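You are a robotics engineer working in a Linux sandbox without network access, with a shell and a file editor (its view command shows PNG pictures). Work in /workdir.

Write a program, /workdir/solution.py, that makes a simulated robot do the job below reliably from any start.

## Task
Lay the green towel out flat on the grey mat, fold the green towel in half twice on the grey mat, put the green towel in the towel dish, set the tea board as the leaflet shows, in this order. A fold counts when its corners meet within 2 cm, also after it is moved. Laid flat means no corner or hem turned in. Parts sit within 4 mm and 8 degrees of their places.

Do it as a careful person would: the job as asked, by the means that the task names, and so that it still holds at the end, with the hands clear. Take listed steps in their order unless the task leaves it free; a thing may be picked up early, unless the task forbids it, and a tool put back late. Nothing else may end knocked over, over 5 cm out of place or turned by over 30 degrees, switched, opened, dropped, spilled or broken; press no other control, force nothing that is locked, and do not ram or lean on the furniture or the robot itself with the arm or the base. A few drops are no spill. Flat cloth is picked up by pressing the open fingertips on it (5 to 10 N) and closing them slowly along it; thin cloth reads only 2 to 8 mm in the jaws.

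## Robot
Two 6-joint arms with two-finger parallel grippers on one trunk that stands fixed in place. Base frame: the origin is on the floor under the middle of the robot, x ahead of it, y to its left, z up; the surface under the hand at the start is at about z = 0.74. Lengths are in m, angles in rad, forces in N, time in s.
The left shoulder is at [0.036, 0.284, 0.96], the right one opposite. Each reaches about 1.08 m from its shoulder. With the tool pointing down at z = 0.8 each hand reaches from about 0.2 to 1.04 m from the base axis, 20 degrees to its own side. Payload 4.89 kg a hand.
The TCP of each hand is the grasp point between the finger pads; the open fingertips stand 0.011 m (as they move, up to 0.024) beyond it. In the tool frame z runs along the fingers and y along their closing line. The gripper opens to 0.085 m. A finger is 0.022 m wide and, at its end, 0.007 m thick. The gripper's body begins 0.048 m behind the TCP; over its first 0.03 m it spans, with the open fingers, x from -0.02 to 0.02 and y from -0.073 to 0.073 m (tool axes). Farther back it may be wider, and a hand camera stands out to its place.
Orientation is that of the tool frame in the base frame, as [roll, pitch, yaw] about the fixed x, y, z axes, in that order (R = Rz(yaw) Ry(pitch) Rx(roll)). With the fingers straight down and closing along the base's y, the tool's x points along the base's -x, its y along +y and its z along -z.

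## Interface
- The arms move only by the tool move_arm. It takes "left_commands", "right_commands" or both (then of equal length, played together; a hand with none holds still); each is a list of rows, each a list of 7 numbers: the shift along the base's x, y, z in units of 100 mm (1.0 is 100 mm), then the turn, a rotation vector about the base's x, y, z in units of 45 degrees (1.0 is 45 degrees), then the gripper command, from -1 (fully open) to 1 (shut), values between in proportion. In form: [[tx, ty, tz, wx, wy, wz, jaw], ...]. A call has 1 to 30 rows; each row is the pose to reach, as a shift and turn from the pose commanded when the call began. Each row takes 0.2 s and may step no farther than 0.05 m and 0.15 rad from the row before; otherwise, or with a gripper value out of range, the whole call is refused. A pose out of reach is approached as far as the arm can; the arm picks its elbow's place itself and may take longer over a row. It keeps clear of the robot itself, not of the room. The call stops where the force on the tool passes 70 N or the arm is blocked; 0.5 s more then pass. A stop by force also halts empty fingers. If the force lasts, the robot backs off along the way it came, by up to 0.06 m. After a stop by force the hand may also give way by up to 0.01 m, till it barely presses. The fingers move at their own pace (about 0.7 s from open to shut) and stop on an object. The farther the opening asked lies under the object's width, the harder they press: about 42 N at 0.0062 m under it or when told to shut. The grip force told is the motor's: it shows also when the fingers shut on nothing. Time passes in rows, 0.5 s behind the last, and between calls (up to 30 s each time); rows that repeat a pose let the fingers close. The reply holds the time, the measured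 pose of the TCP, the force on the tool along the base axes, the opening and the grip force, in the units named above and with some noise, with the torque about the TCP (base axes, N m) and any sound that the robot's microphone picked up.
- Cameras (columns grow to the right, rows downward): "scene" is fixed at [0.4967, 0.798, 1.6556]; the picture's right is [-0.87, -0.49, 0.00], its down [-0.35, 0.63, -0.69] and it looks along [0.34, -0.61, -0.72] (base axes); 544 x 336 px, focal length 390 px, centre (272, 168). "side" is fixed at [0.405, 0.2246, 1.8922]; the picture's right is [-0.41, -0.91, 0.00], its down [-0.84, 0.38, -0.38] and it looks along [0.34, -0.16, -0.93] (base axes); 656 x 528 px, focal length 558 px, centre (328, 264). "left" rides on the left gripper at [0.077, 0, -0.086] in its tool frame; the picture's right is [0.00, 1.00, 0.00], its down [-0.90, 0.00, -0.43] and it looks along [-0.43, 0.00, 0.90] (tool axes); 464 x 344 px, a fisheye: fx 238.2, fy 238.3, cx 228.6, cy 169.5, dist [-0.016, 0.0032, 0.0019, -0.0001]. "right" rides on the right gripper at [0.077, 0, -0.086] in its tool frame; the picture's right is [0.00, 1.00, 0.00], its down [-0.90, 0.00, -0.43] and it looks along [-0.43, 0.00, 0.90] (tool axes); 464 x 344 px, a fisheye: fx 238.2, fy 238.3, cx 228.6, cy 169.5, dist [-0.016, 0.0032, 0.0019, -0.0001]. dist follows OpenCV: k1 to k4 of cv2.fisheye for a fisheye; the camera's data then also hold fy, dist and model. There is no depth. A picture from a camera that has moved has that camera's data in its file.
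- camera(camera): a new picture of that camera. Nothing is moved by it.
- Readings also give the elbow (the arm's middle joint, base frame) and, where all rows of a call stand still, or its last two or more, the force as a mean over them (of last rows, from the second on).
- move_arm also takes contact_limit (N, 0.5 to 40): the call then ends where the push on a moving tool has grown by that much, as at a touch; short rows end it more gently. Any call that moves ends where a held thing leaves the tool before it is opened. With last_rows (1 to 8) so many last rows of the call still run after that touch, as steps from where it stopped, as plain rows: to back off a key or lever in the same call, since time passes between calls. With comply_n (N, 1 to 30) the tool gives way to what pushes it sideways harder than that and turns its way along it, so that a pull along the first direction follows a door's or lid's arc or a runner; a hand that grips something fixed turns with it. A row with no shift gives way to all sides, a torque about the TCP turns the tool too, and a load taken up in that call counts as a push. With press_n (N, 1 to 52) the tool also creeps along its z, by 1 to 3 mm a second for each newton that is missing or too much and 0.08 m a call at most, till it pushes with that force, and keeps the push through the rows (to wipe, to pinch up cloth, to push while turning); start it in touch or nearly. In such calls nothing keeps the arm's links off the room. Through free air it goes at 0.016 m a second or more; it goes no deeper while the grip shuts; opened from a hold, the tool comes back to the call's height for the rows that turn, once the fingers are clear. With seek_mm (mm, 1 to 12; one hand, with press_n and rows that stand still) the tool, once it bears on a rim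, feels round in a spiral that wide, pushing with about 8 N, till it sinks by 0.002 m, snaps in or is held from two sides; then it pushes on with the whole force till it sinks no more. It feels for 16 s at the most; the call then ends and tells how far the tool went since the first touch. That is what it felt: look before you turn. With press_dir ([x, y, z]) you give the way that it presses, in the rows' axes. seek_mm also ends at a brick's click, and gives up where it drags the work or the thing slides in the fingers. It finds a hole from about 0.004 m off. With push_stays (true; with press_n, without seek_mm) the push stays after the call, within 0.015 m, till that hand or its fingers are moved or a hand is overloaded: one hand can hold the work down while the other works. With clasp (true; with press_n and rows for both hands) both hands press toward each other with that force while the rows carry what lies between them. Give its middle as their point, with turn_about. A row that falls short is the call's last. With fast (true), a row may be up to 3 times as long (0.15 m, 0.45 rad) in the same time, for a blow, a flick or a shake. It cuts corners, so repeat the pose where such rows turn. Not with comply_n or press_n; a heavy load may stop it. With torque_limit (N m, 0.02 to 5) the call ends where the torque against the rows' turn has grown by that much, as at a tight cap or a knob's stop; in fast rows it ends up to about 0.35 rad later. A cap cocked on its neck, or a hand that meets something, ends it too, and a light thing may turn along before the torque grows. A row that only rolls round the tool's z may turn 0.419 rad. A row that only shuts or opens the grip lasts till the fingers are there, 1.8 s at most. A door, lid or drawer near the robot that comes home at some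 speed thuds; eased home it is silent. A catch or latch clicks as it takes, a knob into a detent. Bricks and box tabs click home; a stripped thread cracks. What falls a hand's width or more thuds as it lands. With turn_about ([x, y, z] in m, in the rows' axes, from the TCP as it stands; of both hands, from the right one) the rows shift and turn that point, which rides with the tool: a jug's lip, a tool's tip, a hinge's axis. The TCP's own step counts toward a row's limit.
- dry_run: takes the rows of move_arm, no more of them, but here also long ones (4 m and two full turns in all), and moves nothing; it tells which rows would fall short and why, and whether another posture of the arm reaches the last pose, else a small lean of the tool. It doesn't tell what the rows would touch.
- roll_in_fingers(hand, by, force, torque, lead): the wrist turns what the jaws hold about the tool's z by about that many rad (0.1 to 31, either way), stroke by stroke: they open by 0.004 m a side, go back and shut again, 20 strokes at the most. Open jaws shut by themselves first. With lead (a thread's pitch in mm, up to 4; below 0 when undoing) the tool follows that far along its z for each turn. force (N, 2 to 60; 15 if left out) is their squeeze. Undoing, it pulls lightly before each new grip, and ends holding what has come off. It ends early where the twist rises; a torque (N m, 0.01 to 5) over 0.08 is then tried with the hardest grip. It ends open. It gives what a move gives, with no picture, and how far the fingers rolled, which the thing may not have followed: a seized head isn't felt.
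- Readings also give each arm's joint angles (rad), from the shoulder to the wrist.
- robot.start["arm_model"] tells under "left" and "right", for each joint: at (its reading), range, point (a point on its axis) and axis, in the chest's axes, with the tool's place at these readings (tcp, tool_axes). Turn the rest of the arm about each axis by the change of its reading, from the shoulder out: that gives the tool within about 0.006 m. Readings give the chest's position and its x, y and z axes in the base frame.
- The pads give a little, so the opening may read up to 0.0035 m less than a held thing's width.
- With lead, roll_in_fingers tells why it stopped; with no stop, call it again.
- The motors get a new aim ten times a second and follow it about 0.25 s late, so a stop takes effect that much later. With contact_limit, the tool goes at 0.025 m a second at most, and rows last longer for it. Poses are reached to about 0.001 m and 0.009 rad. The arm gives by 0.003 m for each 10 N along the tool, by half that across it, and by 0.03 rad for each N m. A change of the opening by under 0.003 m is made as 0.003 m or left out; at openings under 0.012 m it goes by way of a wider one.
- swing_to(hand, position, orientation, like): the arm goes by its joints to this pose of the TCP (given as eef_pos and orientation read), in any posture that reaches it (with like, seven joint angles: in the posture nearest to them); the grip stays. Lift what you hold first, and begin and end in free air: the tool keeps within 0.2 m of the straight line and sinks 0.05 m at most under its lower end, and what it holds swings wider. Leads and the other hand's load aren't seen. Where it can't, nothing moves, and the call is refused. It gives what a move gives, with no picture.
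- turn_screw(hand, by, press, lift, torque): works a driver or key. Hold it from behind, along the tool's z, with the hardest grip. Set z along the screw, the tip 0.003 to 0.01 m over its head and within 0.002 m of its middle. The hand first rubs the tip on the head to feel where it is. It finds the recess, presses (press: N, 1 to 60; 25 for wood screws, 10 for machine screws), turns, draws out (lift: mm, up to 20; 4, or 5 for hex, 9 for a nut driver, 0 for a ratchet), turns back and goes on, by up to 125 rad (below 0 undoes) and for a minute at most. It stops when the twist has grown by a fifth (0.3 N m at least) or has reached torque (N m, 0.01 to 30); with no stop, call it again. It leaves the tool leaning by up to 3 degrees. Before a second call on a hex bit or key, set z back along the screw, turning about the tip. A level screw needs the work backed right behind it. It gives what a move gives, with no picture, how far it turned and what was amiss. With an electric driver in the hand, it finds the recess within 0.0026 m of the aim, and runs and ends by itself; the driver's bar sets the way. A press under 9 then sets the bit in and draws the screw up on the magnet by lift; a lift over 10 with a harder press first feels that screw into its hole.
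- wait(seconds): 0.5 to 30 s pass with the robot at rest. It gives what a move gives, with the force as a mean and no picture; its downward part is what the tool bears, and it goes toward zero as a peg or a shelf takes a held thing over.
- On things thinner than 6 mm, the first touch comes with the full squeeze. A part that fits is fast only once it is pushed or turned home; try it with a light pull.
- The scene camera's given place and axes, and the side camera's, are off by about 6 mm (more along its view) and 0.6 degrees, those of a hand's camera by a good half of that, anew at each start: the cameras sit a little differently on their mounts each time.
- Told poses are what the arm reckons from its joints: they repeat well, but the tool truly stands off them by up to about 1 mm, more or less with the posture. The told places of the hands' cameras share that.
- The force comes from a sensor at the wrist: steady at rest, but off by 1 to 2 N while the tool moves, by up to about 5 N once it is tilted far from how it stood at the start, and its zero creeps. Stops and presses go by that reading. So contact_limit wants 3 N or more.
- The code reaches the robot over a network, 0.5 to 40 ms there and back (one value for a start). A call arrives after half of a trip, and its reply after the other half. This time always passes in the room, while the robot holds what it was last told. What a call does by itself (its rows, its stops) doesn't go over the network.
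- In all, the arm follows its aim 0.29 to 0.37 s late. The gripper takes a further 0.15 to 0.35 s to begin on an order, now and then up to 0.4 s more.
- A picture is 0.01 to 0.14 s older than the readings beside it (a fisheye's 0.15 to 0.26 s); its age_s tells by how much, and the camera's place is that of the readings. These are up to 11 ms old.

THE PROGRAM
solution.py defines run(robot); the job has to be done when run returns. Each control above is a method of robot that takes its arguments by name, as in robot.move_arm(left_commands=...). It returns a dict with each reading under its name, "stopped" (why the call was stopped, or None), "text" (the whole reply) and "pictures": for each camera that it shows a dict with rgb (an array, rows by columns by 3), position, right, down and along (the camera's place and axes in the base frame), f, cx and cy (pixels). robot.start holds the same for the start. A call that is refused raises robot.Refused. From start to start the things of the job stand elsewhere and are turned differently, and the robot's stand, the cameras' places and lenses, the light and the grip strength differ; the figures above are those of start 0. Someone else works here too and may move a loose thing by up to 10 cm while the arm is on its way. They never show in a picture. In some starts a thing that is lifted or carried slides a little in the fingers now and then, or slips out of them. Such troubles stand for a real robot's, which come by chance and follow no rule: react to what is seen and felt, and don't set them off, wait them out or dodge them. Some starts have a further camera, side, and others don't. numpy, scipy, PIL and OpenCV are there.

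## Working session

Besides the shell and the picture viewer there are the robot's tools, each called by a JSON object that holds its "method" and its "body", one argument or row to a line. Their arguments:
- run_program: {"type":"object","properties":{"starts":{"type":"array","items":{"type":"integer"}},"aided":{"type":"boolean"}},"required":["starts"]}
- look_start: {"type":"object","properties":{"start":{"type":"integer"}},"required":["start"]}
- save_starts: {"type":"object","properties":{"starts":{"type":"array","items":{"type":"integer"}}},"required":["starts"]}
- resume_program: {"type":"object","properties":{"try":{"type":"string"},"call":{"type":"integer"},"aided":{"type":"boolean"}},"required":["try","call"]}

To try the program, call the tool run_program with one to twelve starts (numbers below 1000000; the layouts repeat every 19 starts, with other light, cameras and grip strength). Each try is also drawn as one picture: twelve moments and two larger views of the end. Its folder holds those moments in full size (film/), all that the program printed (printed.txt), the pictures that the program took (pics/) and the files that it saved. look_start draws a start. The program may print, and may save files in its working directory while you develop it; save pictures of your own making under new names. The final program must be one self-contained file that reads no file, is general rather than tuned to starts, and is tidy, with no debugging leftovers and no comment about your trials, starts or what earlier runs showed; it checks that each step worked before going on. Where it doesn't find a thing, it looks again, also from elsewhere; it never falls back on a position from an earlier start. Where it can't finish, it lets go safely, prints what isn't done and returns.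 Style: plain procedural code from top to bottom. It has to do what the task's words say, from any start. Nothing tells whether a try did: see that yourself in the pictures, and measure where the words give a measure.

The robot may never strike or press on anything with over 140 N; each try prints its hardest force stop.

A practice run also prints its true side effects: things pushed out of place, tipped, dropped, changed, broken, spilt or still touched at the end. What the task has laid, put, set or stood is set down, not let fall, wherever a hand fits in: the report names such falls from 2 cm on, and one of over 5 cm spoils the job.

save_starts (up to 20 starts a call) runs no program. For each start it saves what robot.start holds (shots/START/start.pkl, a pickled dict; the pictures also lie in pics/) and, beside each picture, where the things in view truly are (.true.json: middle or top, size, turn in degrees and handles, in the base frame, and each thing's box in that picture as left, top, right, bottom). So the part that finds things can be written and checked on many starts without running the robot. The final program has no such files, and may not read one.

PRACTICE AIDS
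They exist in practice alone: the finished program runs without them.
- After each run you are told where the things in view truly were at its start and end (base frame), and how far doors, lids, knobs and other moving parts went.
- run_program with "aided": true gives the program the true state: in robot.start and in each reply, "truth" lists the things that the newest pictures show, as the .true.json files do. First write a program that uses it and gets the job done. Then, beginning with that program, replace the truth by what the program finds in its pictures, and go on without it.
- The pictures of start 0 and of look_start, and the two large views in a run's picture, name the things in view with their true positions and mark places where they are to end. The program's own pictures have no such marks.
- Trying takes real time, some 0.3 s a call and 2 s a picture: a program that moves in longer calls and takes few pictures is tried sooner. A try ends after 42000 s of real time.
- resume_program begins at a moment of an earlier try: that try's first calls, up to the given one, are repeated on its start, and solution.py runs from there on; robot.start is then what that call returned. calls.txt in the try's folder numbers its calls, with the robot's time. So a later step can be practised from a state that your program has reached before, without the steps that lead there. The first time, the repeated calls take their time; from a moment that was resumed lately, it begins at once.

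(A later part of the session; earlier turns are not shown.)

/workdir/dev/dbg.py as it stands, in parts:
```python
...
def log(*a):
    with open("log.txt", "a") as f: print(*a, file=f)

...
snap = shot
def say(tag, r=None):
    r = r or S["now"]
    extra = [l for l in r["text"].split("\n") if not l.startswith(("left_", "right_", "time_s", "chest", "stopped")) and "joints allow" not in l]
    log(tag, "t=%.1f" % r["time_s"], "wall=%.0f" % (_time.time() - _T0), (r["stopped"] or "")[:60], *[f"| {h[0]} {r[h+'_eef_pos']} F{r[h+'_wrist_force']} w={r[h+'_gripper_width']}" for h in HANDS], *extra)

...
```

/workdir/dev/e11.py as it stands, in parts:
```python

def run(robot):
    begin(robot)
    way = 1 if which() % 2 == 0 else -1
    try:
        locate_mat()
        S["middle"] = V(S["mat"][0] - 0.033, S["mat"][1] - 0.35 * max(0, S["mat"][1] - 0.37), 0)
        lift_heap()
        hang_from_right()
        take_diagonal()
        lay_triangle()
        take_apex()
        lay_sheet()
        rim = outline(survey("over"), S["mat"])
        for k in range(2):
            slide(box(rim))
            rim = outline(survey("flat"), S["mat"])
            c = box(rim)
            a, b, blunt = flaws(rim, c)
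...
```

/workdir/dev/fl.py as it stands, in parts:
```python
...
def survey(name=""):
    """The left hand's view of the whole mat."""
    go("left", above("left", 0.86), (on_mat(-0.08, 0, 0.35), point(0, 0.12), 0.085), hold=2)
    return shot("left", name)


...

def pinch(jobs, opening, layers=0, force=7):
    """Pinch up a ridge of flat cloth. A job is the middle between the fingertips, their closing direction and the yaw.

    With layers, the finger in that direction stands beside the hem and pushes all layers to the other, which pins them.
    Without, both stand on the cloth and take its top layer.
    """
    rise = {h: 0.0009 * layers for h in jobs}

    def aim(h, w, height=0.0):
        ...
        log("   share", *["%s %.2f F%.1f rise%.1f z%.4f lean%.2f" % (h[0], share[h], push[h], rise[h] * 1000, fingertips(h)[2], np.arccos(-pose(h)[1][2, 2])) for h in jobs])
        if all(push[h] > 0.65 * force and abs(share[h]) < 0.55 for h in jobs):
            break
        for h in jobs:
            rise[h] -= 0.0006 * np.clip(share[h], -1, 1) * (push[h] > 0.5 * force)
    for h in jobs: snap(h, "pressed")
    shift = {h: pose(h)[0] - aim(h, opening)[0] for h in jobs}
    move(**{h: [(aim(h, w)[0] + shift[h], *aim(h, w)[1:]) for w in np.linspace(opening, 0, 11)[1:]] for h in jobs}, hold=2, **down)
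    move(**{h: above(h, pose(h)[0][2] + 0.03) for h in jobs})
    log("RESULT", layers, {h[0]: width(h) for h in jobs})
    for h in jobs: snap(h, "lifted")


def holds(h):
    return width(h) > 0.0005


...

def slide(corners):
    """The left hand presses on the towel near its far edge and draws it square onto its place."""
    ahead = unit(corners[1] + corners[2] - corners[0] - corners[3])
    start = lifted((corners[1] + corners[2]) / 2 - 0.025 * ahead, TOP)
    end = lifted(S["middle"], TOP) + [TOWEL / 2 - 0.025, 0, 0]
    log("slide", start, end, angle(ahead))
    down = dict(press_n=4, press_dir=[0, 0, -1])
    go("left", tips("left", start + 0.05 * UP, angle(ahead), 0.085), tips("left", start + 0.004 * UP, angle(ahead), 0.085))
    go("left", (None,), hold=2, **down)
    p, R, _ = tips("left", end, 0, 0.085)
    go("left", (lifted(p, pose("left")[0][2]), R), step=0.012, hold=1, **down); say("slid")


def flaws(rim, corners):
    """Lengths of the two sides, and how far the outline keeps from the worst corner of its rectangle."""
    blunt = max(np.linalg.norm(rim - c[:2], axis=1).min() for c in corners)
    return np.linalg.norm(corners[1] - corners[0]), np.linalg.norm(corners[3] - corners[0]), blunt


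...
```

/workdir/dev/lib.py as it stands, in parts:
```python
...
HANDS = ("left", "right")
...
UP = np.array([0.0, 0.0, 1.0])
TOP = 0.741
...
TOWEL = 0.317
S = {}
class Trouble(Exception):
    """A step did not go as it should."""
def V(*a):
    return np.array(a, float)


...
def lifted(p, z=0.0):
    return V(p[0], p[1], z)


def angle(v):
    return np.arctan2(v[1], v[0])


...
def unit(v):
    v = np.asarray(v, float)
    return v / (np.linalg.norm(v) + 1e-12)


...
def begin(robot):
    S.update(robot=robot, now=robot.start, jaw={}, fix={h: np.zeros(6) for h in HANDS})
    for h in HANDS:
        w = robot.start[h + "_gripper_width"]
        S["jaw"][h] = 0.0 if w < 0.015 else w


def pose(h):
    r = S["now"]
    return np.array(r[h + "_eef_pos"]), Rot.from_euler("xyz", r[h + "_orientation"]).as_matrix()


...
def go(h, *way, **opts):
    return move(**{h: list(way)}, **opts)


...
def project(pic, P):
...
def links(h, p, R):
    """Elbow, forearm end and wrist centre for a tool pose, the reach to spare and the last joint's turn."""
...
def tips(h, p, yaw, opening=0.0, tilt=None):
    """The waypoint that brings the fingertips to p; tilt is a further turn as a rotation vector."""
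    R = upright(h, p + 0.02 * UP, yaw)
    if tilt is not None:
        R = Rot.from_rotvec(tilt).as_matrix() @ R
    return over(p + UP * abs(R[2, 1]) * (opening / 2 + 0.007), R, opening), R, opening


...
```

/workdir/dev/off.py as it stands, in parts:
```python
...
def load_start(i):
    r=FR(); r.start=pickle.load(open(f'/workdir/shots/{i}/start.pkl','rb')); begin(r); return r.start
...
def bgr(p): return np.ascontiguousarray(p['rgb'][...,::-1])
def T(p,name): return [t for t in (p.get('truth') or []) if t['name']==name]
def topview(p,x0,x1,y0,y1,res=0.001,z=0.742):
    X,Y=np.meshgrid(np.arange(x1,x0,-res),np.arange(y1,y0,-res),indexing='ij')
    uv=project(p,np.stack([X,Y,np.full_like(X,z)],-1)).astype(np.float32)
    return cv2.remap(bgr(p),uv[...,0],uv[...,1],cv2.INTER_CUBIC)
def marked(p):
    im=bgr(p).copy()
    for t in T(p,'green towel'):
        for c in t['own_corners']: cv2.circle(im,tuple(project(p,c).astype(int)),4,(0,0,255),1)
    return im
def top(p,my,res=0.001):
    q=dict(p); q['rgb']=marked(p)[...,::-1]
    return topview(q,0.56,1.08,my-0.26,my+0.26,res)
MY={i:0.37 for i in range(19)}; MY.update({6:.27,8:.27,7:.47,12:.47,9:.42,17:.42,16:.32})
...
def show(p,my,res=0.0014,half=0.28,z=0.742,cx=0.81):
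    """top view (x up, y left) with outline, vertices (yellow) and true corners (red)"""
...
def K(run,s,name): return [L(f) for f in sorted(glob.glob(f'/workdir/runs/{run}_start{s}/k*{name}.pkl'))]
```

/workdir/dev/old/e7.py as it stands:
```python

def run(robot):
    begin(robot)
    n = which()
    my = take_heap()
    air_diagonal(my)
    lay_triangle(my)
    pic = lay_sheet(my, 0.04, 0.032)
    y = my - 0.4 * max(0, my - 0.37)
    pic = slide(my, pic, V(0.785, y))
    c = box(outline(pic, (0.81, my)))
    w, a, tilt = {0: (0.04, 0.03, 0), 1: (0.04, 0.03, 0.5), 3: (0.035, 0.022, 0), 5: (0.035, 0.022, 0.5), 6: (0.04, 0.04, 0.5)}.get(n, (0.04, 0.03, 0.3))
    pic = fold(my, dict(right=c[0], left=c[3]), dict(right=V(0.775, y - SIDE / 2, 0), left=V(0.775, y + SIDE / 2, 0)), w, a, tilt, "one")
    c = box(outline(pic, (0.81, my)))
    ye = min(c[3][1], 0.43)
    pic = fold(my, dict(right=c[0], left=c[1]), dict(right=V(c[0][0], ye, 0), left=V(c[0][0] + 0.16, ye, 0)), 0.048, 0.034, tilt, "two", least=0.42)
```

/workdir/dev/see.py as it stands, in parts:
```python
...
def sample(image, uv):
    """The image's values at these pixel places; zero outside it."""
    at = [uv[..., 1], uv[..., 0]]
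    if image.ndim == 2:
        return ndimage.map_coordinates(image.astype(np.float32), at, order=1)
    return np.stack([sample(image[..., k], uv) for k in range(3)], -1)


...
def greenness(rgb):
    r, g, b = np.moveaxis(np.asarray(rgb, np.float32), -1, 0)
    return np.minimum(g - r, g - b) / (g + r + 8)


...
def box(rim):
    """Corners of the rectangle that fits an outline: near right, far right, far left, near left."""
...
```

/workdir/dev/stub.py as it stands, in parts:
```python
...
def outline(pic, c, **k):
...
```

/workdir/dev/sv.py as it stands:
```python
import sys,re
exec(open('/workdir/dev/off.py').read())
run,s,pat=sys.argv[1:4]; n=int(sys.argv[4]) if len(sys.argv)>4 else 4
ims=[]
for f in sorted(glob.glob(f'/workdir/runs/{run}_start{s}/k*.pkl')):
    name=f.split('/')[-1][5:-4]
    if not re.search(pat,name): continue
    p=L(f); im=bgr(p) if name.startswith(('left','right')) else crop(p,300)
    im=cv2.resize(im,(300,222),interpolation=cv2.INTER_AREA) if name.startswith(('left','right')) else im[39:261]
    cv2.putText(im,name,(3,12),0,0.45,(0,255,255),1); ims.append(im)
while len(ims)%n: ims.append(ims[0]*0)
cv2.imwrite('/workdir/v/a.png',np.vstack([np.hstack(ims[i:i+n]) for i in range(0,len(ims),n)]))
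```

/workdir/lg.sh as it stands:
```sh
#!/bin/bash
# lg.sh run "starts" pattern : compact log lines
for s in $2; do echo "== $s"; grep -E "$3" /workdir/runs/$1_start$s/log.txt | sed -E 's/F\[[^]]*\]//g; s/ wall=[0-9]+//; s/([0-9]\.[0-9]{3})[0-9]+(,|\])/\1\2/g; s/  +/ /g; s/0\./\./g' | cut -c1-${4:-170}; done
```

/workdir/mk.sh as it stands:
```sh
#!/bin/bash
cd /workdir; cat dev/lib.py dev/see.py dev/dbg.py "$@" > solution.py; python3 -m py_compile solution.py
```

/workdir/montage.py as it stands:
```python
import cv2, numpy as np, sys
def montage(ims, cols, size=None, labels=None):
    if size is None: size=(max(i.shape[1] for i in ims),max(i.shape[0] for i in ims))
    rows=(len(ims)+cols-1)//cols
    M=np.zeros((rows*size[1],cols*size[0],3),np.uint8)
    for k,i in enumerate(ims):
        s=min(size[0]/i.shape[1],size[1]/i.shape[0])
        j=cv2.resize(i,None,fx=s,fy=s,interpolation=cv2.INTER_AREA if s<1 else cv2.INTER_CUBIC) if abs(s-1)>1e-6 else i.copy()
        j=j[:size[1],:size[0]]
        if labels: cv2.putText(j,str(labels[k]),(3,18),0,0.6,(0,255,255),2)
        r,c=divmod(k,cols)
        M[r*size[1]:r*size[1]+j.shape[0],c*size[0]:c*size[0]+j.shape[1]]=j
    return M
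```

```bash
cd /workdir && rm -f v/a.png; ./lg.sh 016 "0 1 4" "^(slid|FLAT|   towel (laid|over|flat|one|two|dish|lifted|sheet))|laid|stretched" 210; python3 dev/sv.py 016 0 "sheet|laid|over|flat|triangle" 3
```

```text
== 0
 towel lifted open .48 own [[.777, .345, .742], [.694, .523, .742], [.807, .343, .754], [.615, .139, .793]] top .81 spread .395 k17
stretched t=116.7 stopped in row 3 (left hand): the force on the tool changed | l [.818, .514, 1.091] w=.0026 | r [.819, .221, 1.095] w=.0019
 towel sheet open .15 own [[.888, .207, .789], [.9, .521, .783], [.894, .52, 1.043], [.892, .221, 1.082]] top 1.082 spread .424 k18
laid t=123.5 | l [.488, .506, .736] w=.0026 | r [.489, .220, .741] w=.0019
 towel laid open .85 own [[.743, .195, .742], [.765, .513, .743], [.514, .521, .718], [.501, .219, .734]] top .746 spread .399 k19
 towel over open .63 own [[.743, .196, .742], [.761, .513, .743], [.552, .515, .619], [.554, .218, .604]] top .747 spread .392 k20
slide [.73247242 .35803323 .741 ] [.90926171 .36868362 .741 ] -.027538816726127745
slid t=142.2 | l [.908, .368, .751] w=.0851 | r [.538, .008, .961] w=.0301
 towel flat open .63 own [[.745, .196, .742], [.76, .513, .743], [.551, .514, .619], [.557, .215, .607]] top .747 spread .392 k21
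FLAT .188 .309 blunt .012 [-.111 -.009 . ] -.01
slide [.73385461 .35876532 .741 ] [.90926171 .36868362 .741 ] -.010828279834207637
slid t=153.1 | l [.909, .368, .751] w=.0851 | r [.538, .008, .961] w=.0301
 towel flat open .63 own [[.747, .197, .742], [.76, .513, .743], [.551, .513, .619], [.558, .213, .609]] top .747 spread .392 k22
FLAT .188 .309 blunt .013 [-.11 -.009 . ] -.01
== 1
 towel lifted open .39 own [[.721, .559, .742], [.769, .363, .753], [.596, .159, .818], [.772, .339, .744]] top .818 spread .426 k14
stretched t=98.6 stopped in row 3 (left hand): the force on the tool changed | l [.82, .501, 1.091] w=.0026 | r [.819, .223, 1.095] w=.0019
 towel sheet open .11 own [[.884, .515, .782], [.892, .508, 1.038], [.856, .211, 1.082], [.885, .201, .797]] top 1.085 spread .428 k15
laid t=105.3 | l [.490, .493, .736] w=.0026 | r [.489, .221, .741] w=.0019
 towel laid open .83 own [[.759, .496, .742], [.516, .509, .71], [.47, .218, .756], [.718, .203, .772]] top .772 spread .401 k16
 towel over open .59 own [[.758, .495, .742], [.56, .516, .617], [.548, .216, .595], [.717, .203, .771]] top .771 spread .383 k17
slide [.71890122 .34725166 .741 ] [.91041714 .36937563 .741 ] -.06545437432364053
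slid t=124.4 | l [.908, .369, .753] w=.0858 | r [.539, .009, .961] w=.0301
 towel flat open .94 own [[.937, .516, .742], [.622, .537, .744], [.587, .262, .757], [.882, .206, .744]] top .762 spread .433 k18
FLAT .316 .292 blunt .014 [-.013 .013 . ] -.17
slide [.89462219 .36023572 .741 ] [.91041714 .36937563 .741 ] -.17040822130311814
slid t=132.9 | l [.909, .369, .753] w=.0858 | r [.539, .009, .961] w=.0301
 towel flat open .93 own [[.938, .518, .742], [.623, .536, .744], [.603, .255, .757], [.9, .211, .744]] top .757 spread .427 k19
FLAT .318 .293 blunt .011 [-.006 .013 . ] -.11
 towel lifted open .92 own [[.921, .53, .742], [.651, .549, .744], [.611, .243, .755], [.904, .216, .744]] top .781 spread .423 k22
 towel lifted open .92 own [[.921, .531, .742], [.651, .549, .744], [.611, .243, .755], [.904, .216, .744]] top .781 spread .423 k23
 towel one open .32 own [[.652, .577, .742], [.653, .582, .744], [.62, .29, .751], [.767, .479, .743]] top .794 spread .294 k24
 towel lifted open .27 own [[.669, .562, .769], [.667, .56, .774], [.615, .295, .752], [.767, .479, .744]] top .793 spread .273 k26
 towel two_placed open .22 own [[.599, .4, .775], [.591, .394, .777], [.623, .296, .76], [.761, .459, .75]] top .795 spread .214 k27
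 towel two_opened open .27 own [[.569, .343, .746], [.564, .336, .741], [.617, .292, .755], [.76, .459, .744]] top .792 spread .231 k28
 towel two open .27 own [[.551, .287, .739], [.555, .299, .739], [.616, .285, .746], [.747, .441, .755]] top .791 spread .250 k29
 towel dishlook open .27 own [[.551, .287, .739], [.555, .299, .739], [.616, .285, .746], [.747, .441, .755]] top .791 spread .250 k30
 towel lifted open .23 own [[.586, .293, .766], [.612, .312, .748], [.627, .325, .78], [.745, .442, .754]] top .809 spread .218 k32
 towel dish_placed open .23 own [[.833, -.045, .746], [.852, -.038, .745], [.875, -.01, .759], [.907, .186, .745]] top .792 spread .243 k34
 towel dish open .27 own [[.821, -.066, .745], [.824, -.049, .745], [.873, -.022, .752], [.91, .183, .744]] top .794 spread .264 k35
== 4
 towel lifted open .44 own [[.65, .553, .744], [.784, .341, .753], [.603, .134, .804], [.721, .277, .785]] top .826 spread .426 k15
stretched t=97.7 stopped in row 2 (left hand): the force on the tool changed | l [.818, .480, 1.091] w=.0024 | r [.818, .223, 1.095] w=.0019
 towel sheet open .11 own [[.879, .49, .78], [.892, .489, 1.039], [.886, .208, 1.091], [.881, .196, .798]] top 1.094 spread .420 k16
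laid t=104.5 | l [.487, .473, .736] w=.0024 | r [.488, .222, .740] w=.0019
 towel laid open .78 own [[.761, .464, .747], [.514, .49, .715], [.497, .207, .745], [.704, .186, .77]] top .77 spread .368 k17
 towel over open .54 own [[.757, .464, .747], [.568, .502, .618], [.556, .207, .568], [.703, .186, .77]] top .77 spread .376 k18
slide [.70864939 .32200915 .741 ] [.90905857 .37028871 .741 ] -.12517842492975745
slid t=123.2 | l [.908, .370, .751] w=.0852 | r [.538, .010, .962] w=.03
 towel flat open .61 own [[.77, .47, .748], [.56, .492, .63], [.562, .218, .591], [.719, .187, .775]] top .775 spread .373 k19
FLAT .189 .295 blunt .023 [-.113 -.038 . ] -.07
slide [.73150274 .32703337 .741 ] [.90905857 .37028871 .741 ] -.07060412892352663
slid t=133.9 | l [.908, .370, .751] w=.0852 | r [.538, .010, .962] w=.03
 towel flat open .66 own [[.793, .476, .747], [.554, .497, .654], [.557, .222, .609], [.736, .187, .772]] top .772 spread .378 k20
FLAT .208 .297 blunt .025 [-.103 -.034 . ] -.07
```

View /workdir/v/a.png

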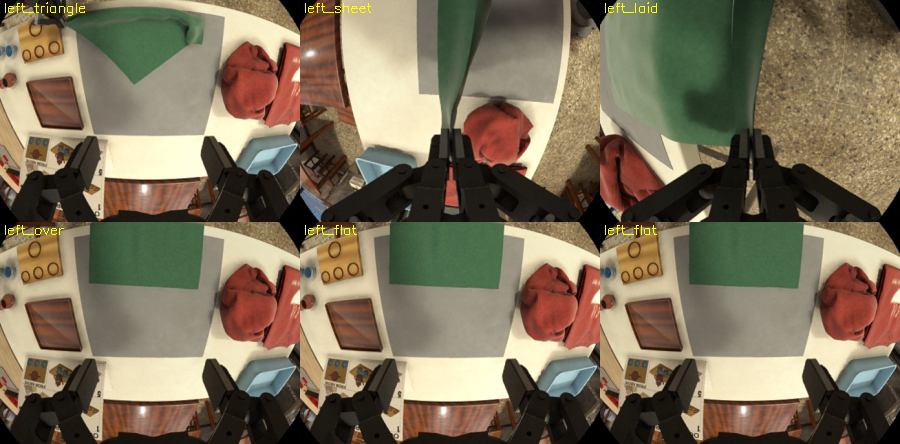

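```bash
cd /workdir
grep -n "heap" -A14 dev/old/cl.py | head -50; grep -E "^slid" runs/016_start0/log.txt | cut -c1-150; python3 - <<'E'
exec(open('/workdir/dev/off.py').read())
ims=[]
for s,i0 in ((1,0),(5,0),(5,9),(2,0)):
    for p in K('016',s,'hang')[i0:i0+3]:
        ims.append(cv2.resize(marked(p),(348,258),interpolation=cv2.INTER_AREA))
cv2.imwrite('/workdir/v/a.png',np.vstack([np.hstack(ims[i:i+3]) for i in range(0,len(ims),3)]))
E
```

```text
slide [0.73247242 0.35803323 0.741     ] [0.90926171 0.36868362 0.741     ] -0.027538816726127745
slid t=142.2 wall=392  | l [0.908, 0.3683, 0.7512] F[-4.2, -1.0, 5.2] w=0.0851 | r [0.5389, 0.0088, 0.9616] F[-0.6, 1.0, 0.3] w=0.0301
slide [0.73385461 0.35876532 0.741     ] [0.90926171 0.36868362 0.741     ] -0.010828279834207637
slid t=153.1 wall=410  | l [0.909, 0.3688, 0.7512] F[-3.5, 0.6, 4.9] w=0.0851 | r [0.5389, 0.0088, 0.9615] F[-0.2, 0.5, 0.3] w=0.0301
```

View /workdir/v/a.png

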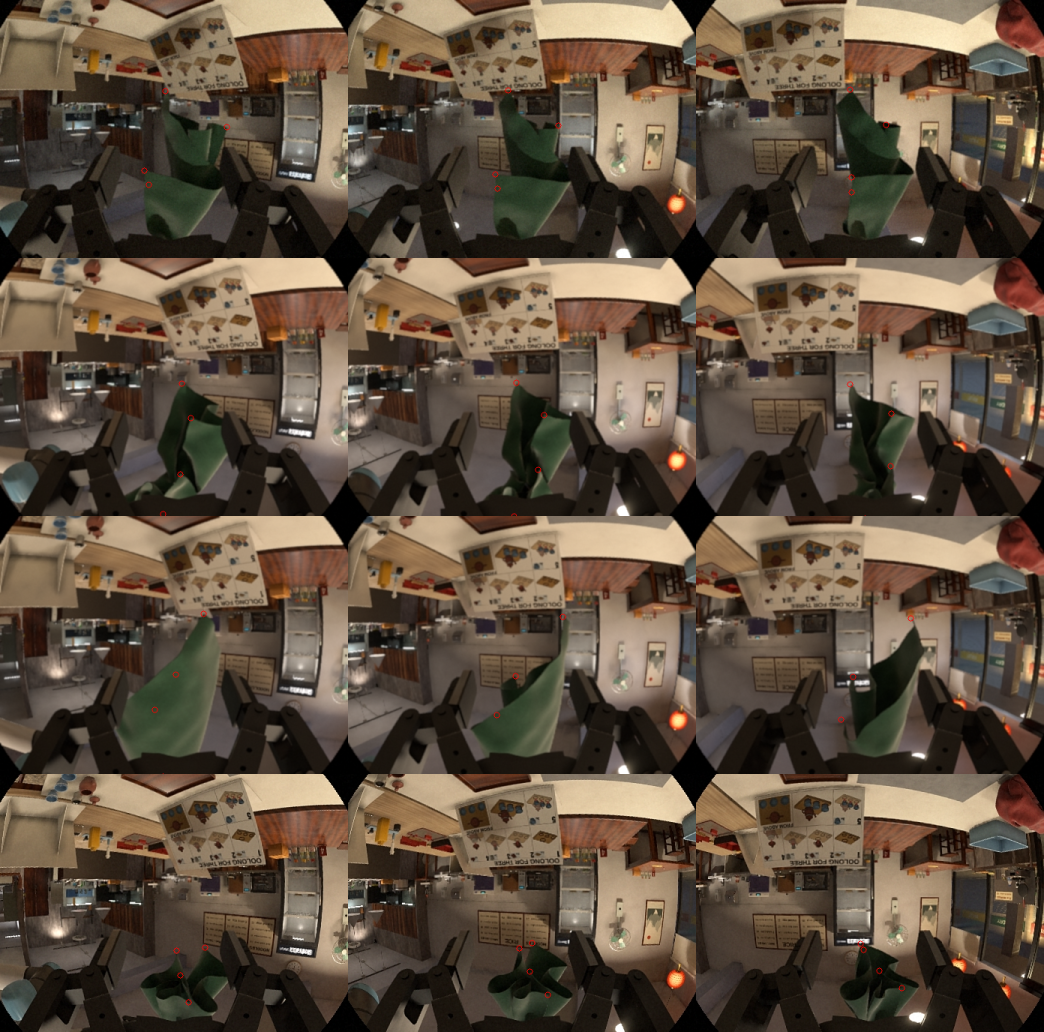

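```bash
cd /workdir && rm -f v/a.png; python3 - <<'E'
exec(open('/workdir/dev/off.py').read())
ims=[]
for s,i0 in ((1,0),(5,0),(5,9),(8,0),(12,0)):
    for p in K('016',s,'hang')[i0:i0+3]:
        g=greenness(cv2.GaussianBlur(p['rgb'],(0,0),1.0))
        o=np.array(T(p,'green towel')[0]['own_corners']); c=project(p,o[np.argmin(o[:,2])]).astype(int)
        im=np.clip(bgr(p).astype(float)*2,0,255).astype(np.uint8)
        gg=cv2.applyColorMap(np.clip(128+g*1280,0,255).astype(np.uint8),cv2.COLORMAP_JET)
        for a in (im,gg):
            cv2.circle(a,tuple(c),3,(255,255,255),1)
            ims.append(cv2.resize(cv2.getRectSubPix(a,(110,110),(float(c[0]),float(c[1]+25))),(176,176)))
cv2.imwrite('/workdir/v/a.png',np.vstack([np.hstack(ims[i:i+6]) for i in range(0,len(ims),6)]))
E
grep -n "0.45, -0.7" -B12 -A8 dev/old/e7.py dev/old/cl.py dev/old/e6.py | cut -c1-200 | head -50
```

```text
(no output)
```

View /workdir/v/a.png

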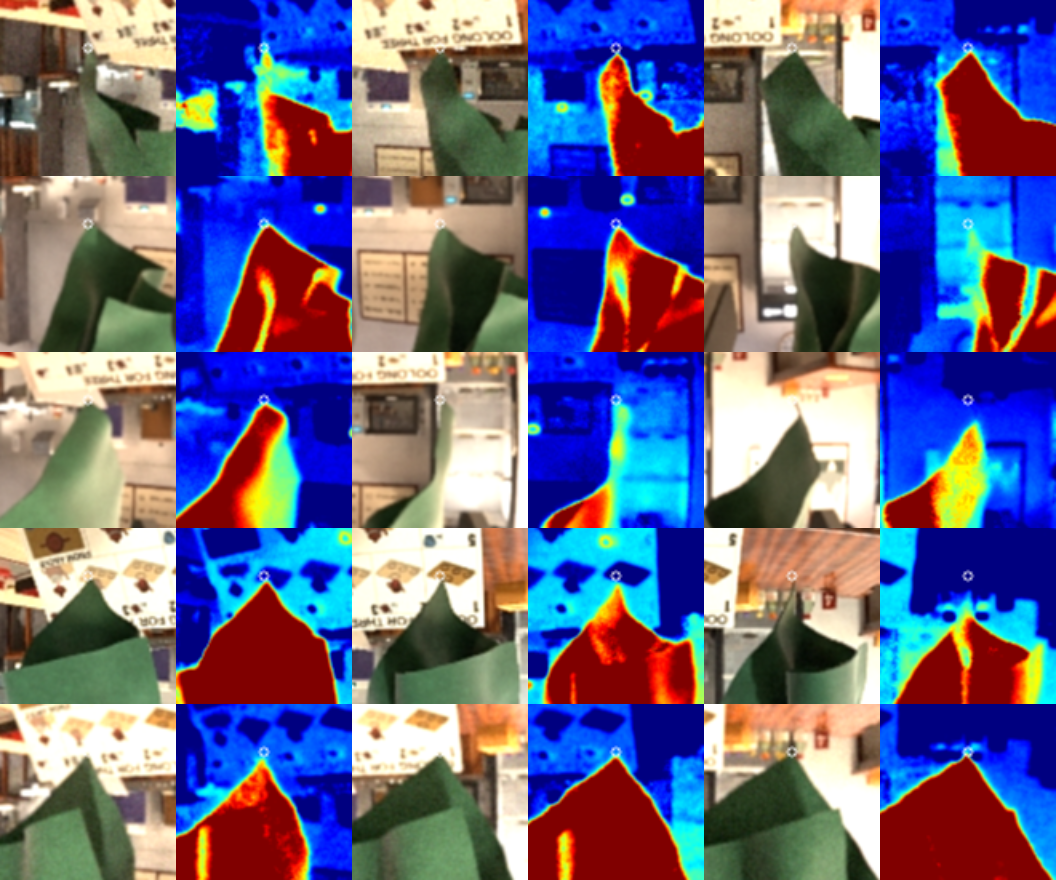

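```bash
cd /workdir && grep -ln "0.45" dev/old/*.py | head; grep -n -i "centre\|middle" dev/old/e6.py dev/old/e7.py dev/old/cl.py | cut -c1-220 | head -8; rm -f v/a.png; python3 - <<'E'
exec(open('/workdir/dev/off.py').read())
ims=[]
for s in (0,1,2,3,4,5,7,9):
    p=K('016',s,'heap')[-1]; my=MY[s]
    q=dict(p); q['rgb']=marked(p)[...,::-1]
    im=topview(q,0.80,1.10,my-0.73,my-0.43,0.0012,0.755); ims.append(np.clip(im*1.4,0,255).astype(np.uint8))
cv2.imwrite('/workdir/v/a.png',np.vstack([np.hstack(ims[i:i+4]) for i in range(0,len(ims),4)]))
E
./lg.sh 016 "0 1 2 3 4 5 7 9" "^(heap|shut)" | cut -c1-150
```

```text
dev/old/cl.py
dev/old/dbg.py
dev/old/e2.py
dev/old/e3.py
dev/old/e5.py
dev/old/fd.py
== 0
heap [ .91676171 -.21631638 .765 ] .03590264614203249
heap [ .91476171 -.20431638 .765 ] .012165525060596477
shut t=23.4 | l [.508, .418, 1.120] w=.0851 | r [.907, -.198, .786] w=.0
heap [ .91476171 -.20431638 .755 ] .0
shut t=29.5 | l [.508, .418, 1.120] w=.0851 | r [.906, -.197, .776] w=.0
heap [ .91576171 -.20531638 .745 ] .0014142135623730963
shut t=35.7 | l [.508, .418, 1.120] w=.0851 | r [.907, -.198, .767] w=.0
heap [ .90776171 -.20831638 .745 ] .008544003745317538
shut t=42.1 | l [.508, .418, 1.120] w=.0851 | r [.9, -.201, .768] w=.0016
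== 1
heap [ .91691714 -.20962437 .765 ] .029832867780352594
heap [ .89291714 -.19062437 .765 ] .030610455730027943
shut t=23.9 | l [.509, .419, 1.120] w=.0851 | r [.884, -.183, .786] w=.0016
== 2
heap [ .89541792 -.21322021 .765 ] .03584689665786985
heap [ .91541792 -.22422021 .765 ] .022825424421026648
shut t=27.1 | l [.509, .42, 1.121] w=.0852 | r [.907, -.217, .786] w=.0036
== 3
heap [ .9360727 -.20925794 .765 ] .038209946349085616
heap [ .9400727 -.20825794 .765 ] .004123105625617658
shut t=27.3 | l [.509, .418, 1.121] w=.0851 | r [.931, -.201, .786] w=.0037
== 4
heap [ .92255857 -.20755583 .765 ] .03130495168499706
heap [ .89255857 -.18455583 .765 ] .03780211634287165
heap [ .88855857 -.18055583 .765 ] .005656854249492385
shut t=26.7 | l [.508, .419, 1.121] w=.0852 | r [.880, -.174, .786] w=.0019
== 5
heap [ .91263131 -.21606726 .765 ] .0372155881318568
heap [ .91963131 -.21706726 .765 ] .007071067811865477
shut t=27.5 | l [.508, .420, 1.120] w=.0852 | r [.911, -.210, .786] w=.0036
== 7
heap [ .92065242 -.12555729 .765 ] .04632493928760186
heap [ .92565242 -.12255729 .765 ] .0058309518948453055
shut t=26.8 | l [.509, .519, 1.121] w=.0852 | r [.917, -.115, .786] w=.0024
== 9
heap [ .87915321 -.1600911 .765 ] .043863424398922636
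heap [ .92315321 -.1760911 .765 ] .04681879964287852
heap [ .92115321 -.1770911 .765 ] .002236067977499804
shut t=25.3 | l [.511, .470, 1.120] w=.0851 | r [.912, -.169, .787] w=.0032
```

View /workdir/v/a.png

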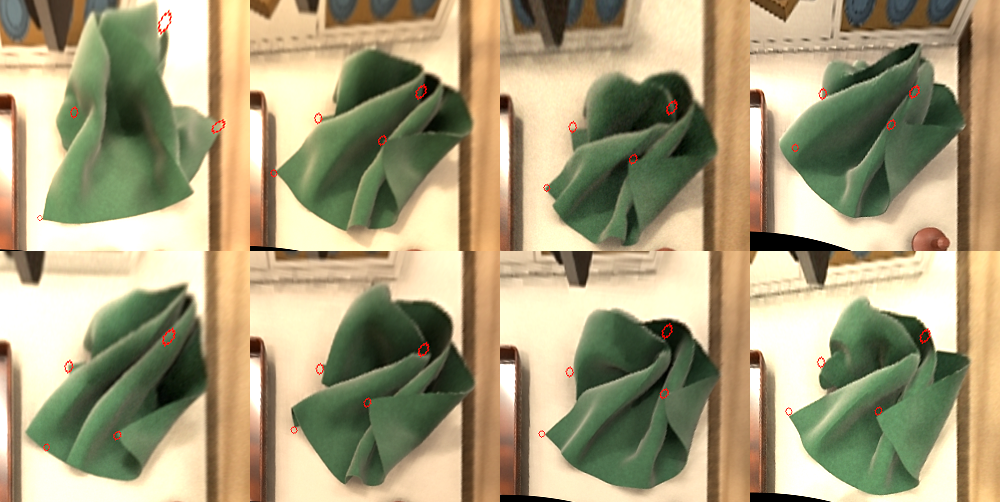

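```bash
cd /workdir && rm -f v/a.png; python3 - <<'E'
exec(open('/workdir/dev/off.py').read())
ims=[]
for s,names in ((1,('triangle','over','flat','one')),(4,('triangle','over')),(8,('triangle','over'))):
    for n in names:
        p=K('016',s,n)[0]; ims.append(show(p,MY[s],0.0022,0.28,cx=0.78))
cv2.imwrite('/workdir/v/a.png',np.vstack([np.hstack(ims[i:i+4]) for i in range(0,len(ims),4)]))
st=load_start(0)
for h in HANDS: print(h, np.round(st['arm_model'][h]['range'],2).tolist(), np.round(st['arm_model'][h]['at'],3))
for h in HANDS:
    p,R=pose(h); k=links(h,p,R); f=unit(k['end']-k['elbow']); u=unit(np.cross(R[:,2],k['across']*(1 if h=='right' else -1)))
    print(h,'fore',np.arcsin(f[2]).round(3),'u',u.round(2),np.arccos(f@u).round(3))
E
grep -E "tea board" v/layouts.txt | head -3 | cut -c1-200; head -c 600 v/layouts.txt
```

```text
left [[-2.97, 2.97], [-1.66, 1.95], [0.0, 0.0], [0.03, 2.86], [-1.15, 4.76], [-2.97, 2.97], [-3.05, 3.05]] [0.176 0.051 0.    1.837 1.888 1.57  0.175]
right [[-2.97, 2.97], [-1.66, 1.95], [0.0, 0.0], [0.03, 2.86], [-1.15, 4.76], [-2.97, 2.97], [-3.05, 3.05]] [-0.099  0.277  0.     1.567  1.845  1.572 -0.1  ]
left fore -0.318 u [ 0.98 -0.18 -0.  ] 0.316
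right fore -0.274 u [ 1.  -0.1  0. ] 0.274
    tea board (0.643, 0.024, 0.75) [0.176, 0.138, 0.021] 92.0  
    tea board (0.672, 0.113, 0.751) [0.176, 0.138, 0.021] 94.0  
    tea board (0.671, 0.03, 0.75) [0.176, 0.138, 0.021] -100.0  
== 0 [0.5228, 0.2013, 1.0197] [0.6637, -0.3459, 1.021] [0.0002, 0.0, 0.9601] [('scene', (336, 544), [0.5, 0.8, 1.66], 390.0), ('side', (528, 656), [0.4, 0.22, 1.89], 558.3)]
    clay teapot (0.761, -0.162, 0.766) [0.106, 0.059, 0.052] -94.0  
    green towel (0.973, -0.197, 0.758)   0.32 0.798
    grey mat (0.81, 0.37, 0.741) [0.42, 0.42] -90.0  
    tasting cup (0.64, -0.26, 0.757) [0.046, 0.046, 0.034] -64.0  
    tasting cup (0.642, -0.185, 0.757) [0.046, 0.046, 0.034] -84.0  
    tasting cup (0.653, -0.111, 0.757) [0.046, 0.046, 0.034] 87.0  
    tea board (0.643, 0.024, 0.75) [0.176, 0.13
```

View /workdir/v/a.png

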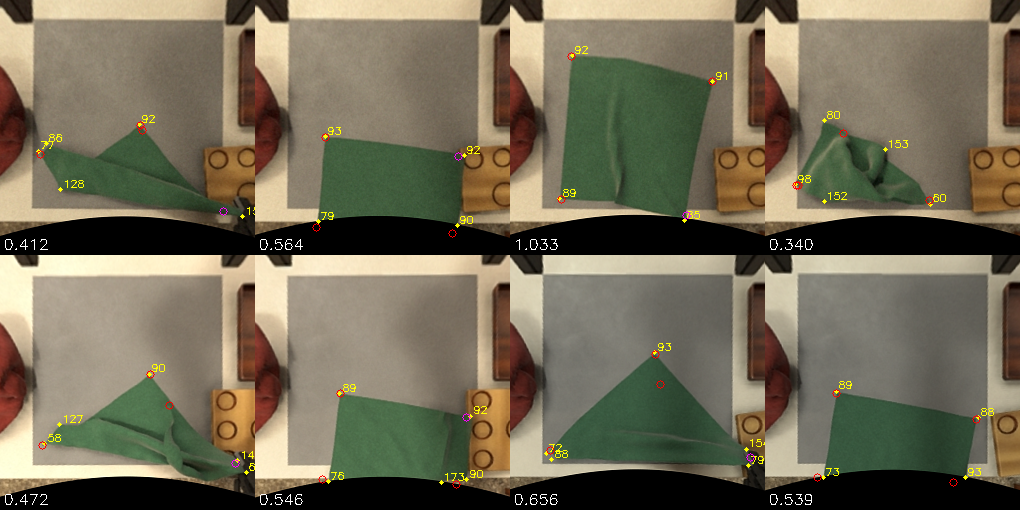

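```bash
cd /workdir && grep -n "camera" runs/016_start0/calls.txt | tail -4 | cut -c1-100; python3 - <<'E'
s=open('dev/fl.py').read()
a=s.index("def slide(corners)"); b=s.index("def flaws(")
s=s[:a]+'''def spread_fingers(h, opening, out=None):
    """The fingers open while they press, which smooths the ridge that they held. With out, only that side's finger moves."""
    down = dict(press_n=4, press_dir=[0, 0, -1])
    go(h, (None,), hold=2, **down)
    p = pose(h)[0]
    go(h, *[(p if out is None else p + out * w / 2, None, w) for w in np.linspace(0, opening, 8)[1:]], hold=2, **down)


def draw_onto_mat(corners):
    """The left hand pinches the towel near the middle of its far edge and draws it square onto its place."""
    ahead = unit(corners[1] + corners[2] - corners[0] - corners[3])
    start = (corners[1] + corners[2]) / 2 - 0.028 * ahead
    end = lifted(S["middle"], TOP + 0.004) + [TOWEL / 2 - 0.028, 0, 0]
    go("left", tips("left", lifted(start, 0.82), angle(ahead), 0.035))
    pinch({"left": (start, np.cross(UP, ahead), angle(ahead))}, 0.035, lift=0.008)
    if not holds("left"):
        raise Trouble("the towel could not be pinched to draw it onto the mat")
    go("left", tips("left", end + 0.004 * UP, 0), tips("left", end, 0), step=0.012, hold=1); snap("left", "drawn")
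    spread_fingers("left", 0.06)


'''+s[b:]
s=s.replace("def pinch(jobs, opening, layers=0, force=7):","def pinch(jobs, opening, layers=0, force=7, lift=0.03):").replace("pose(h)[0][2] + 0.03) for h in jobs})","pose(h)[0][2] + lift) for h in jobs})")
open('dev/fl.py','w').write(s)
open('dev/e12.py','w').write('''
def run(robot):
    begin(robot)
    S["mat"] = V(0.81, 0.37, 0); S["middle"] = V(0.777, 0.385, 0)
    S["fix"]["left"] = V(-1.5, .5, 5.7, -11.7, .4, -.4) / 1000
    rim = outline(survey("over"), S["mat"])
    draw_onto_mat(box(rim))
    rim = outline(survey("flat"), S["mat"]); c = box(rim)
    log("FLAT", np.round(flaws(rim, c), 3), (c.mean(0) - S["middle"]).round(3), angle(c[1] - c[0]).round(2))
''')
E
./mk.sh dev/fl.py dev/e12.py
```

```text
70:70 123.5 s camera
75:75 134.5 s camera
80:80 145.3 s camera
85:85 156.2 s camera
```

{"method": "resume_program", "body": {
  "try": "runs/016_start0",
  "call": 75,
  "aided": true
}}

```text
start 0: the program ran to its end; ended at 160 s after 16 calls; force stops 0; side effects: none; picture: runs/017_start0/film.png
truly, at the start (base frame, m): green towel middle [0.973, -0.197, 0.758], its own corners [[0.983, -0.15, 0.741], [1.053, -0.249, 0.766], [0.984, -0.303, 0.741], [0.864, -0.089, 0.741]], 32% lying open; grey mat top [0.81, 0.37, 0.741], turned -90.0 degrees; towel dish top [0.885, 0.027, 0.744], turned -90.0 degrees; tea board middle [0.643, 0.024, 0.75], turned 92.0 degrees; clay teapot middle [0.761, -0.162, 0.766], turned -94.0 degrees; tea strainer middle [0.716, -0.289, 0.759], turned -172.0 degrees; teapot lid middle [0.779, -0.257, 0.756], turned -94.0 degrees; tasting cup middle [0.653, -0.111, 0.757], turned 87.0 degrees; tasting cup middle [0.642, -0.185, 0.757], turned -84.0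 degrees; tasting cup middle [0.64, -0.26, 0.757], turned -64.0 degrees; leaflet middle [0.57, -0.447, 0.873], turned 0.0 degrees; brown sugar jar middle [0.605, -0.605, 0.807], turned 0.0 degrees; syrup stand middle [0.77, -0.65, 0.764], turned 0.0 degrees; pump collar middle [0.495, -0.63, 0.755], turned 0.0 degrees; honey jar middle [0.935, -0.605, 0.807], turned 0.0 degrees
truly, at the end (base frame, m): green towel middle [0.765, 0.377, 0.746], its own corners [[0.92, 0.24, 0.742], [0.816, 0.48, 0.742], [0.602, 0.492, 0.743], [0.608, 0.255, 0.742]], 75% lying open; grey mat top [0.81, 0.37, 0.741], turned -90.0 degrees; towel dish top [0.885, 0.027, 0.744], turned -90.0 degrees; tea board middle [0.643, 0.024, 0.75], turned 92.0 degrees; clay teapot middle [0.761, -0.162, 0.766], turned -94.0 degrees; tea strainer middle [0.716, -0.289, 0.759], turned -172.0 degrees; teapot lid middle [0.779, -0.257, 0.756], turned -94.0 degrees; tasting cup middle [0.653, -0.111, 0.757], turned 87.0 degrees; tasting cup middle [0.642, -0.185, 0.757], turned -84.0 degrees; tasting cup middle [0.64, -0.26, 0.757], turned -64.0 degrees; towel dish middle [0.885, 0.027, 0.75], turned -90.0 degrees; red staff t-shirt middle [0.787, 0.693, 0.786], its own corners (two of the hem, then the upper outer ends) [[0.829, 0.792, 0.742], [0.811, 0.76, 0.741], [0.747, 0.79, 0.77], [0.761, 0.79, 0.744]], the middle of its top edge [0.765, 0.635, 0.818], 12% lying open
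```

```bash
cd /workdir && ls runs | tail -2; ./lg.sh 017 0 "towel|FLAT|share|RESULT" 200; cat > /tmp/t1.py <<'E'
exec(open('/workdir/dev/off.py').read())
sets=[]
for s in (0,1,2,3,4,5,6,7,8,9,12,16):
    P=K('016',s,'hang')
    for i in range(0,len(P),3):
        ps=P[i:i+3]; o=np.array(T(ps[1],'green towel')[0]['own_corners']); o=o[np.argsort(o[:,2])]
        holder=max(HANDS,key=lambda h:ps[1]['tcp'][h][0][2]); p,R=ps[1]['tcp'][holder]; top=p+0.024*R[:,2]
        if top[2]-o[0,2]>0.23: sets.append((s,holder,ps,o,top))
def score(rgb,a,b):
    rgb=cv2.GaussianBlur(rgb.astype(np.float32),(0,0),0.8)
    m=np.median(rgb.reshape(-1,3)/(rgb.reshape(-1,3)[:,1:2]+1),0); m=m/m[1]
    r,g,bl=np.moveaxis(rgb/m**b,-1,0)
    return np.minimum(2*g-r-bl,2*np.minimum(g-r,g-bl)+a*g)/(2*g+10)
def tipf(pics,top,a,b,thr,dil):
    ticks=np.arange(-0.15,0.15,0.004)
    grid=top+np.stack(np.meshgrid(ticks,ticks,-np.arange(0.04,0.5,0.004),indexing='ij'),-1)
    solid=np.ones(grid.shape[:3],bool)
    for pic in pics:
        green=ndimage.binary_closing(score(pic['rgb'],a,b)>thr,np.ones((5,5)))
        solid[solid]=sample(ndimage.binary_dilation(green,iterations=dil),project(pic,grid[solid]))>0.4
    labels,count=ndimage.label(solid,np.ones((3,3,3))); sizes=np.bincount(labels.ravel())[1:]
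    if not count: return top
    points=grid[np.isin(labels,1+np.flatnonzero(sizes>0.1*sizes.max()))]
    low=points[np.argsort(points[:,2])[:3]].mean(0)
    return lifted(points[(points[:,2]<low[2]+0.011)&(np.linalg.norm(points-low,axis=1)<0.03)].mean(0),low[2])
print([(s,h[0],round(o[1,2]-o[0,2],2)) for s,h,_,o,_ in sets])
for a,b,thr,dil in ((0,0,0.012,1),(0.1,0,0.02,2),(0.15,0,0.02,3),(0.05,1,0.025,2),(0.05,1,0.025,3),(0.05,0.6,0.02,3)):
    e=[tipf(ps,top,a,b,thr,dil)-o[0] for s,h,ps,o,top in sets]
    print(a,b,thr,dil,' '.join('%d/%d'%(1000*np.hypot(*x[:2]),1000*x[2]) for x in e))
E
python3 /tmp/t1.py
```

```text
016_start9
017_start0
== 0
 towel over open .63 own [[.743, .196, .742], [.761, .513, .743], [.552, .515, .619], [.554, .218, .604]] top .747 spread .392 k1
 share l -.89 F6.7 rise.0 z.7423 lean.00
 share l .27 F5.8 rise.5 z.7423 lean.01
 towel pressed open .63 own [[.743, .196, .742], [.761, .513, .743], [.551, .515, .619], [.555, .218, .604]] top .747 spread .392 k2
RESULT 0 {'l': .0026}
 towel lifted open .59 own [[.757, .215, .742], [.762, .5, .743], [.546, .515, .625], [.568, .208, .616]] top .766 spread .385 k3
 towel drawn open .74 own [[.92, .24, .742], [.814, .477, .742], [.602, .492, .743], [.608, .254, .742]] top .77 spread .406 k4
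 towel flat open .75 own [[.92, .24, .742], [.816, .48, .742], [.602, .492, .743], [.608, .255, .742]] top .767 spread .406 k5
FLAT [.317 .247 .06 ] [-.007 -.012 . ] -.05
[(0, 'r', np.float64(0.04)), (0, 'l', np.float64(0.15)), (1, 'r', np.float64(0.06)), (1, 'l', np.float64(0.14)), (3, 'l', np.float64(0.02)), (3, 'l', np.float64(0.02)), (3, 'r', np.float64(0.15)), (3, 'r', np.float64(0.07)), (3, 'l', np.float64(0.02)), (4, 'r', np.float64(0.03)), (4, 'l', np.float64(0.14)), (5, 'r', np.float64(0.04)), (5, 'l', np.float64(0.12)), (5, 'r', np.float64(0.1)), (5, 'r', np.float64(0.1)), (8, 'r', np.float64(0.05)), (8, 'l', np.float64(0.13)), (8, 'r', np.float64(0.12)), (8, 'r', np.float64(0.12)), (8, 'l', np.float64(0.14)), (12, 'r', np.float64(0.04))]
0 0 0.012 1 6/8 12/4 3/7 19/5 92/-15 92/-6 17/15 29/32 73/-26 2/1 16/3 35/18 12/31 4/29 25/49 31/20 11/21 16/5 3/5 34/23 10/6
0.1 0 0.02 2 8/5 12/4 4/4 18/2 98/-19 88/-6 15/13 22/20 73/-30 1/0 15/3 3/2 3/7 1/25 2/16 35/12 13/21 18/1 4/1 38/15 11/3
0.15 0 0.02 3 7/1 13/0 3/0 18/2 94/-20 128/-206 15/11 22/8 73/-31 2/0 13/0 5/0 3/7 5/17 3/13 108/-171 10/17 134/-142 50/-146 36/15 12/2
0.05 1 0.025 2 5/1 13/1 0/2 18/2 103/-19 83/-2 16/11 21/5 72/-31 1/0 41/0 3/0 2/19 5/4 4/11 26/11 2/6 4/5 4/9 34/11 13/2
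0.05 1 0.025 3 3/1 13/0 0/0 17/2 99/-20 80/-6 18/10 22/4 74/-34 2/0 48/0 4/0 9/19 5/2 4/9 34/8 3/5 4/4 4/9 35/10 12/-1
0.05 0.6 0.02 3 6/1 12/0 3/0 23/-1 95/-27 151/-206 18/11 22/4 77/-31 153/-236 13/0 3/0 4/11 5/13 3/13 34/8 4/13 8/-3 47/-146 39/14 12/0
```

```bash
cd /workdir && cat > dev/e12.py <<'E'

def run(robot):
    begin(robot)
    S["mat"] = V(0.81, 0.37, 0); S["middle"] = V(0.777, 0.385, 0)
    S["fix"]["left"] = V(-1.5, .5, 5.7, -11.7, .4, -.4) / 1000
    corners = box(outline(survey("over"), S["mat"]))
    ahead = unit(corners[1] + corners[2] - corners[0] - corners[3])
    start = lifted((corners[1] + corners[2]) / 2 - 0.035 * ahead, TOP)
    end = lifted(S["middle"], TOP) + [TOWEL / 2 - 0.035, 0, 0]
    down = dict(press_n=9, press_dir=[0, 0, -1])
    go("left", tips("left", start + 0.05 * UP, angle(ahead), 0.085), tips("left", start + 0.004 * UP, angle(ahead), 0.085))
    go("left", (None,), hold=4, **down); say("pressed")
    for t in (0.15, 0.4, 1):
        p, R, _ = tips("left", start + (end - start) * t, 0, 0.085)
        go("left", (lifted(p, pose("left")[0][2]), R), step=0.004, hold=1, **down); say("slid"); snap("left", "slid")
    rim = outline(survey("flat"), S["mat"]); c = box(rim)
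    log("FLAT", np.round(flaws(rim, c), 3), (c.mean(0) - S["middle"]).round(3), angle(c[1] - c[0]).round(2))
E
./mk.sh dev/fl.py dev/e12.py
```

```text
(no output)
```

{"method": "resume_program", "body": {
  "try": "runs/016_start0",
  "call": 75,
  "aided": true
}}

```text
start 0: the program ran to its end; ended at 155 s after 12 calls; force stops 0; side effects: none; picture: runs/018_start0/film.png
truly, at the start (base frame, m): green towel middle [0.973, -0.197, 0.758], its own corners [[0.983, -0.15, 0.741], [1.053, -0.249, 0.766], [0.984, -0.303, 0.741], [0.864, -0.089, 0.741]], 32% lying open; grey mat top [0.81, 0.37, 0.741], turned -90.0 degrees; towel dish top [0.885, 0.027, 0.744], turned -90.0 degrees; tea board middle [0.643, 0.024, 0.75], turned 92.0 degrees; clay teapot middle [0.761, -0.162, 0.766], turned -94.0 degrees; tea strainer middle [0.716, -0.289, 0.759], turned -172.0 degrees; teapot lid middle [0.779, -0.257, 0.756], turned -94.0 degrees; tasting cup middle [0.653, -0.111, 0.757], turned 87.0 degrees; tasting cup middle [0.642, -0.185, 0.757], turned -84.0 degrees; tasting cup middle [0.64, -0.26, 0.757], turned -64.0 degrees; leaflet middle [0.57, -0.447, 0.873], turned 0.0 degrees; brown sugar jar middle [0.605, -0.605, 0.807], turned 0.0 degrees; syrup stand middle [0.77, -0.65, 0.764], turned 0.0 degrees; pump collar middle [0.495, -0.63, 0.755], turned 0.0 degrees; honey jar middle [0.935, -0.605, 0.807], turned 0.0 degrees
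truly, at the end (base frame, m): green towel middle [0.781, 0.382, 0.745], its own corners [[0.939, 0.241, 0.742], [0.915, 0.483, 0.743], [0.632, 0.54, 0.743], [0.624, 0.232, 0.742]], 88% lying open; grey mat top [0.81, 0.37, 0.741], turned -90.0 degrees; towel dish top [0.885, 0.027, 0.744], turned -90.0 degrees; tea board middle [0.643, 0.024, 0.75], turned 92.0 degrees; clay teapot middle [0.761, -0.162, 0.766], turned -94.0 degrees; tea strainer middle [0.716, -0.289, 0.759], turned -172.0 degrees; teapot lid middle [0.779, -0.257, 0.756], turned -94.0 degrees; tasting cup middle [0.653, -0.111, 0.757], turned 87.0 degrees; tasting cup middle [0.642, -0.185, 0.757], turned -84.0 degrees; tasting cup middle [0.64, -0.26, 0.757], turned -64.0 degrees; towel dish middle [0.885, 0.027, 0.75], turned -90.0 degrees; red staff t-shirt middle [0.787, 0.693, 0.786], its own corners (two of the hem, then the upper outer ends) [[0.829, 0.792, 0.742], [0.811, 0.76, 0.741], [0.747, 0.79, 0.77], [0.761, 0.79, 0.744]], the middle of its top edge [0.765, 0.635, 0.818], 12% lying open
```

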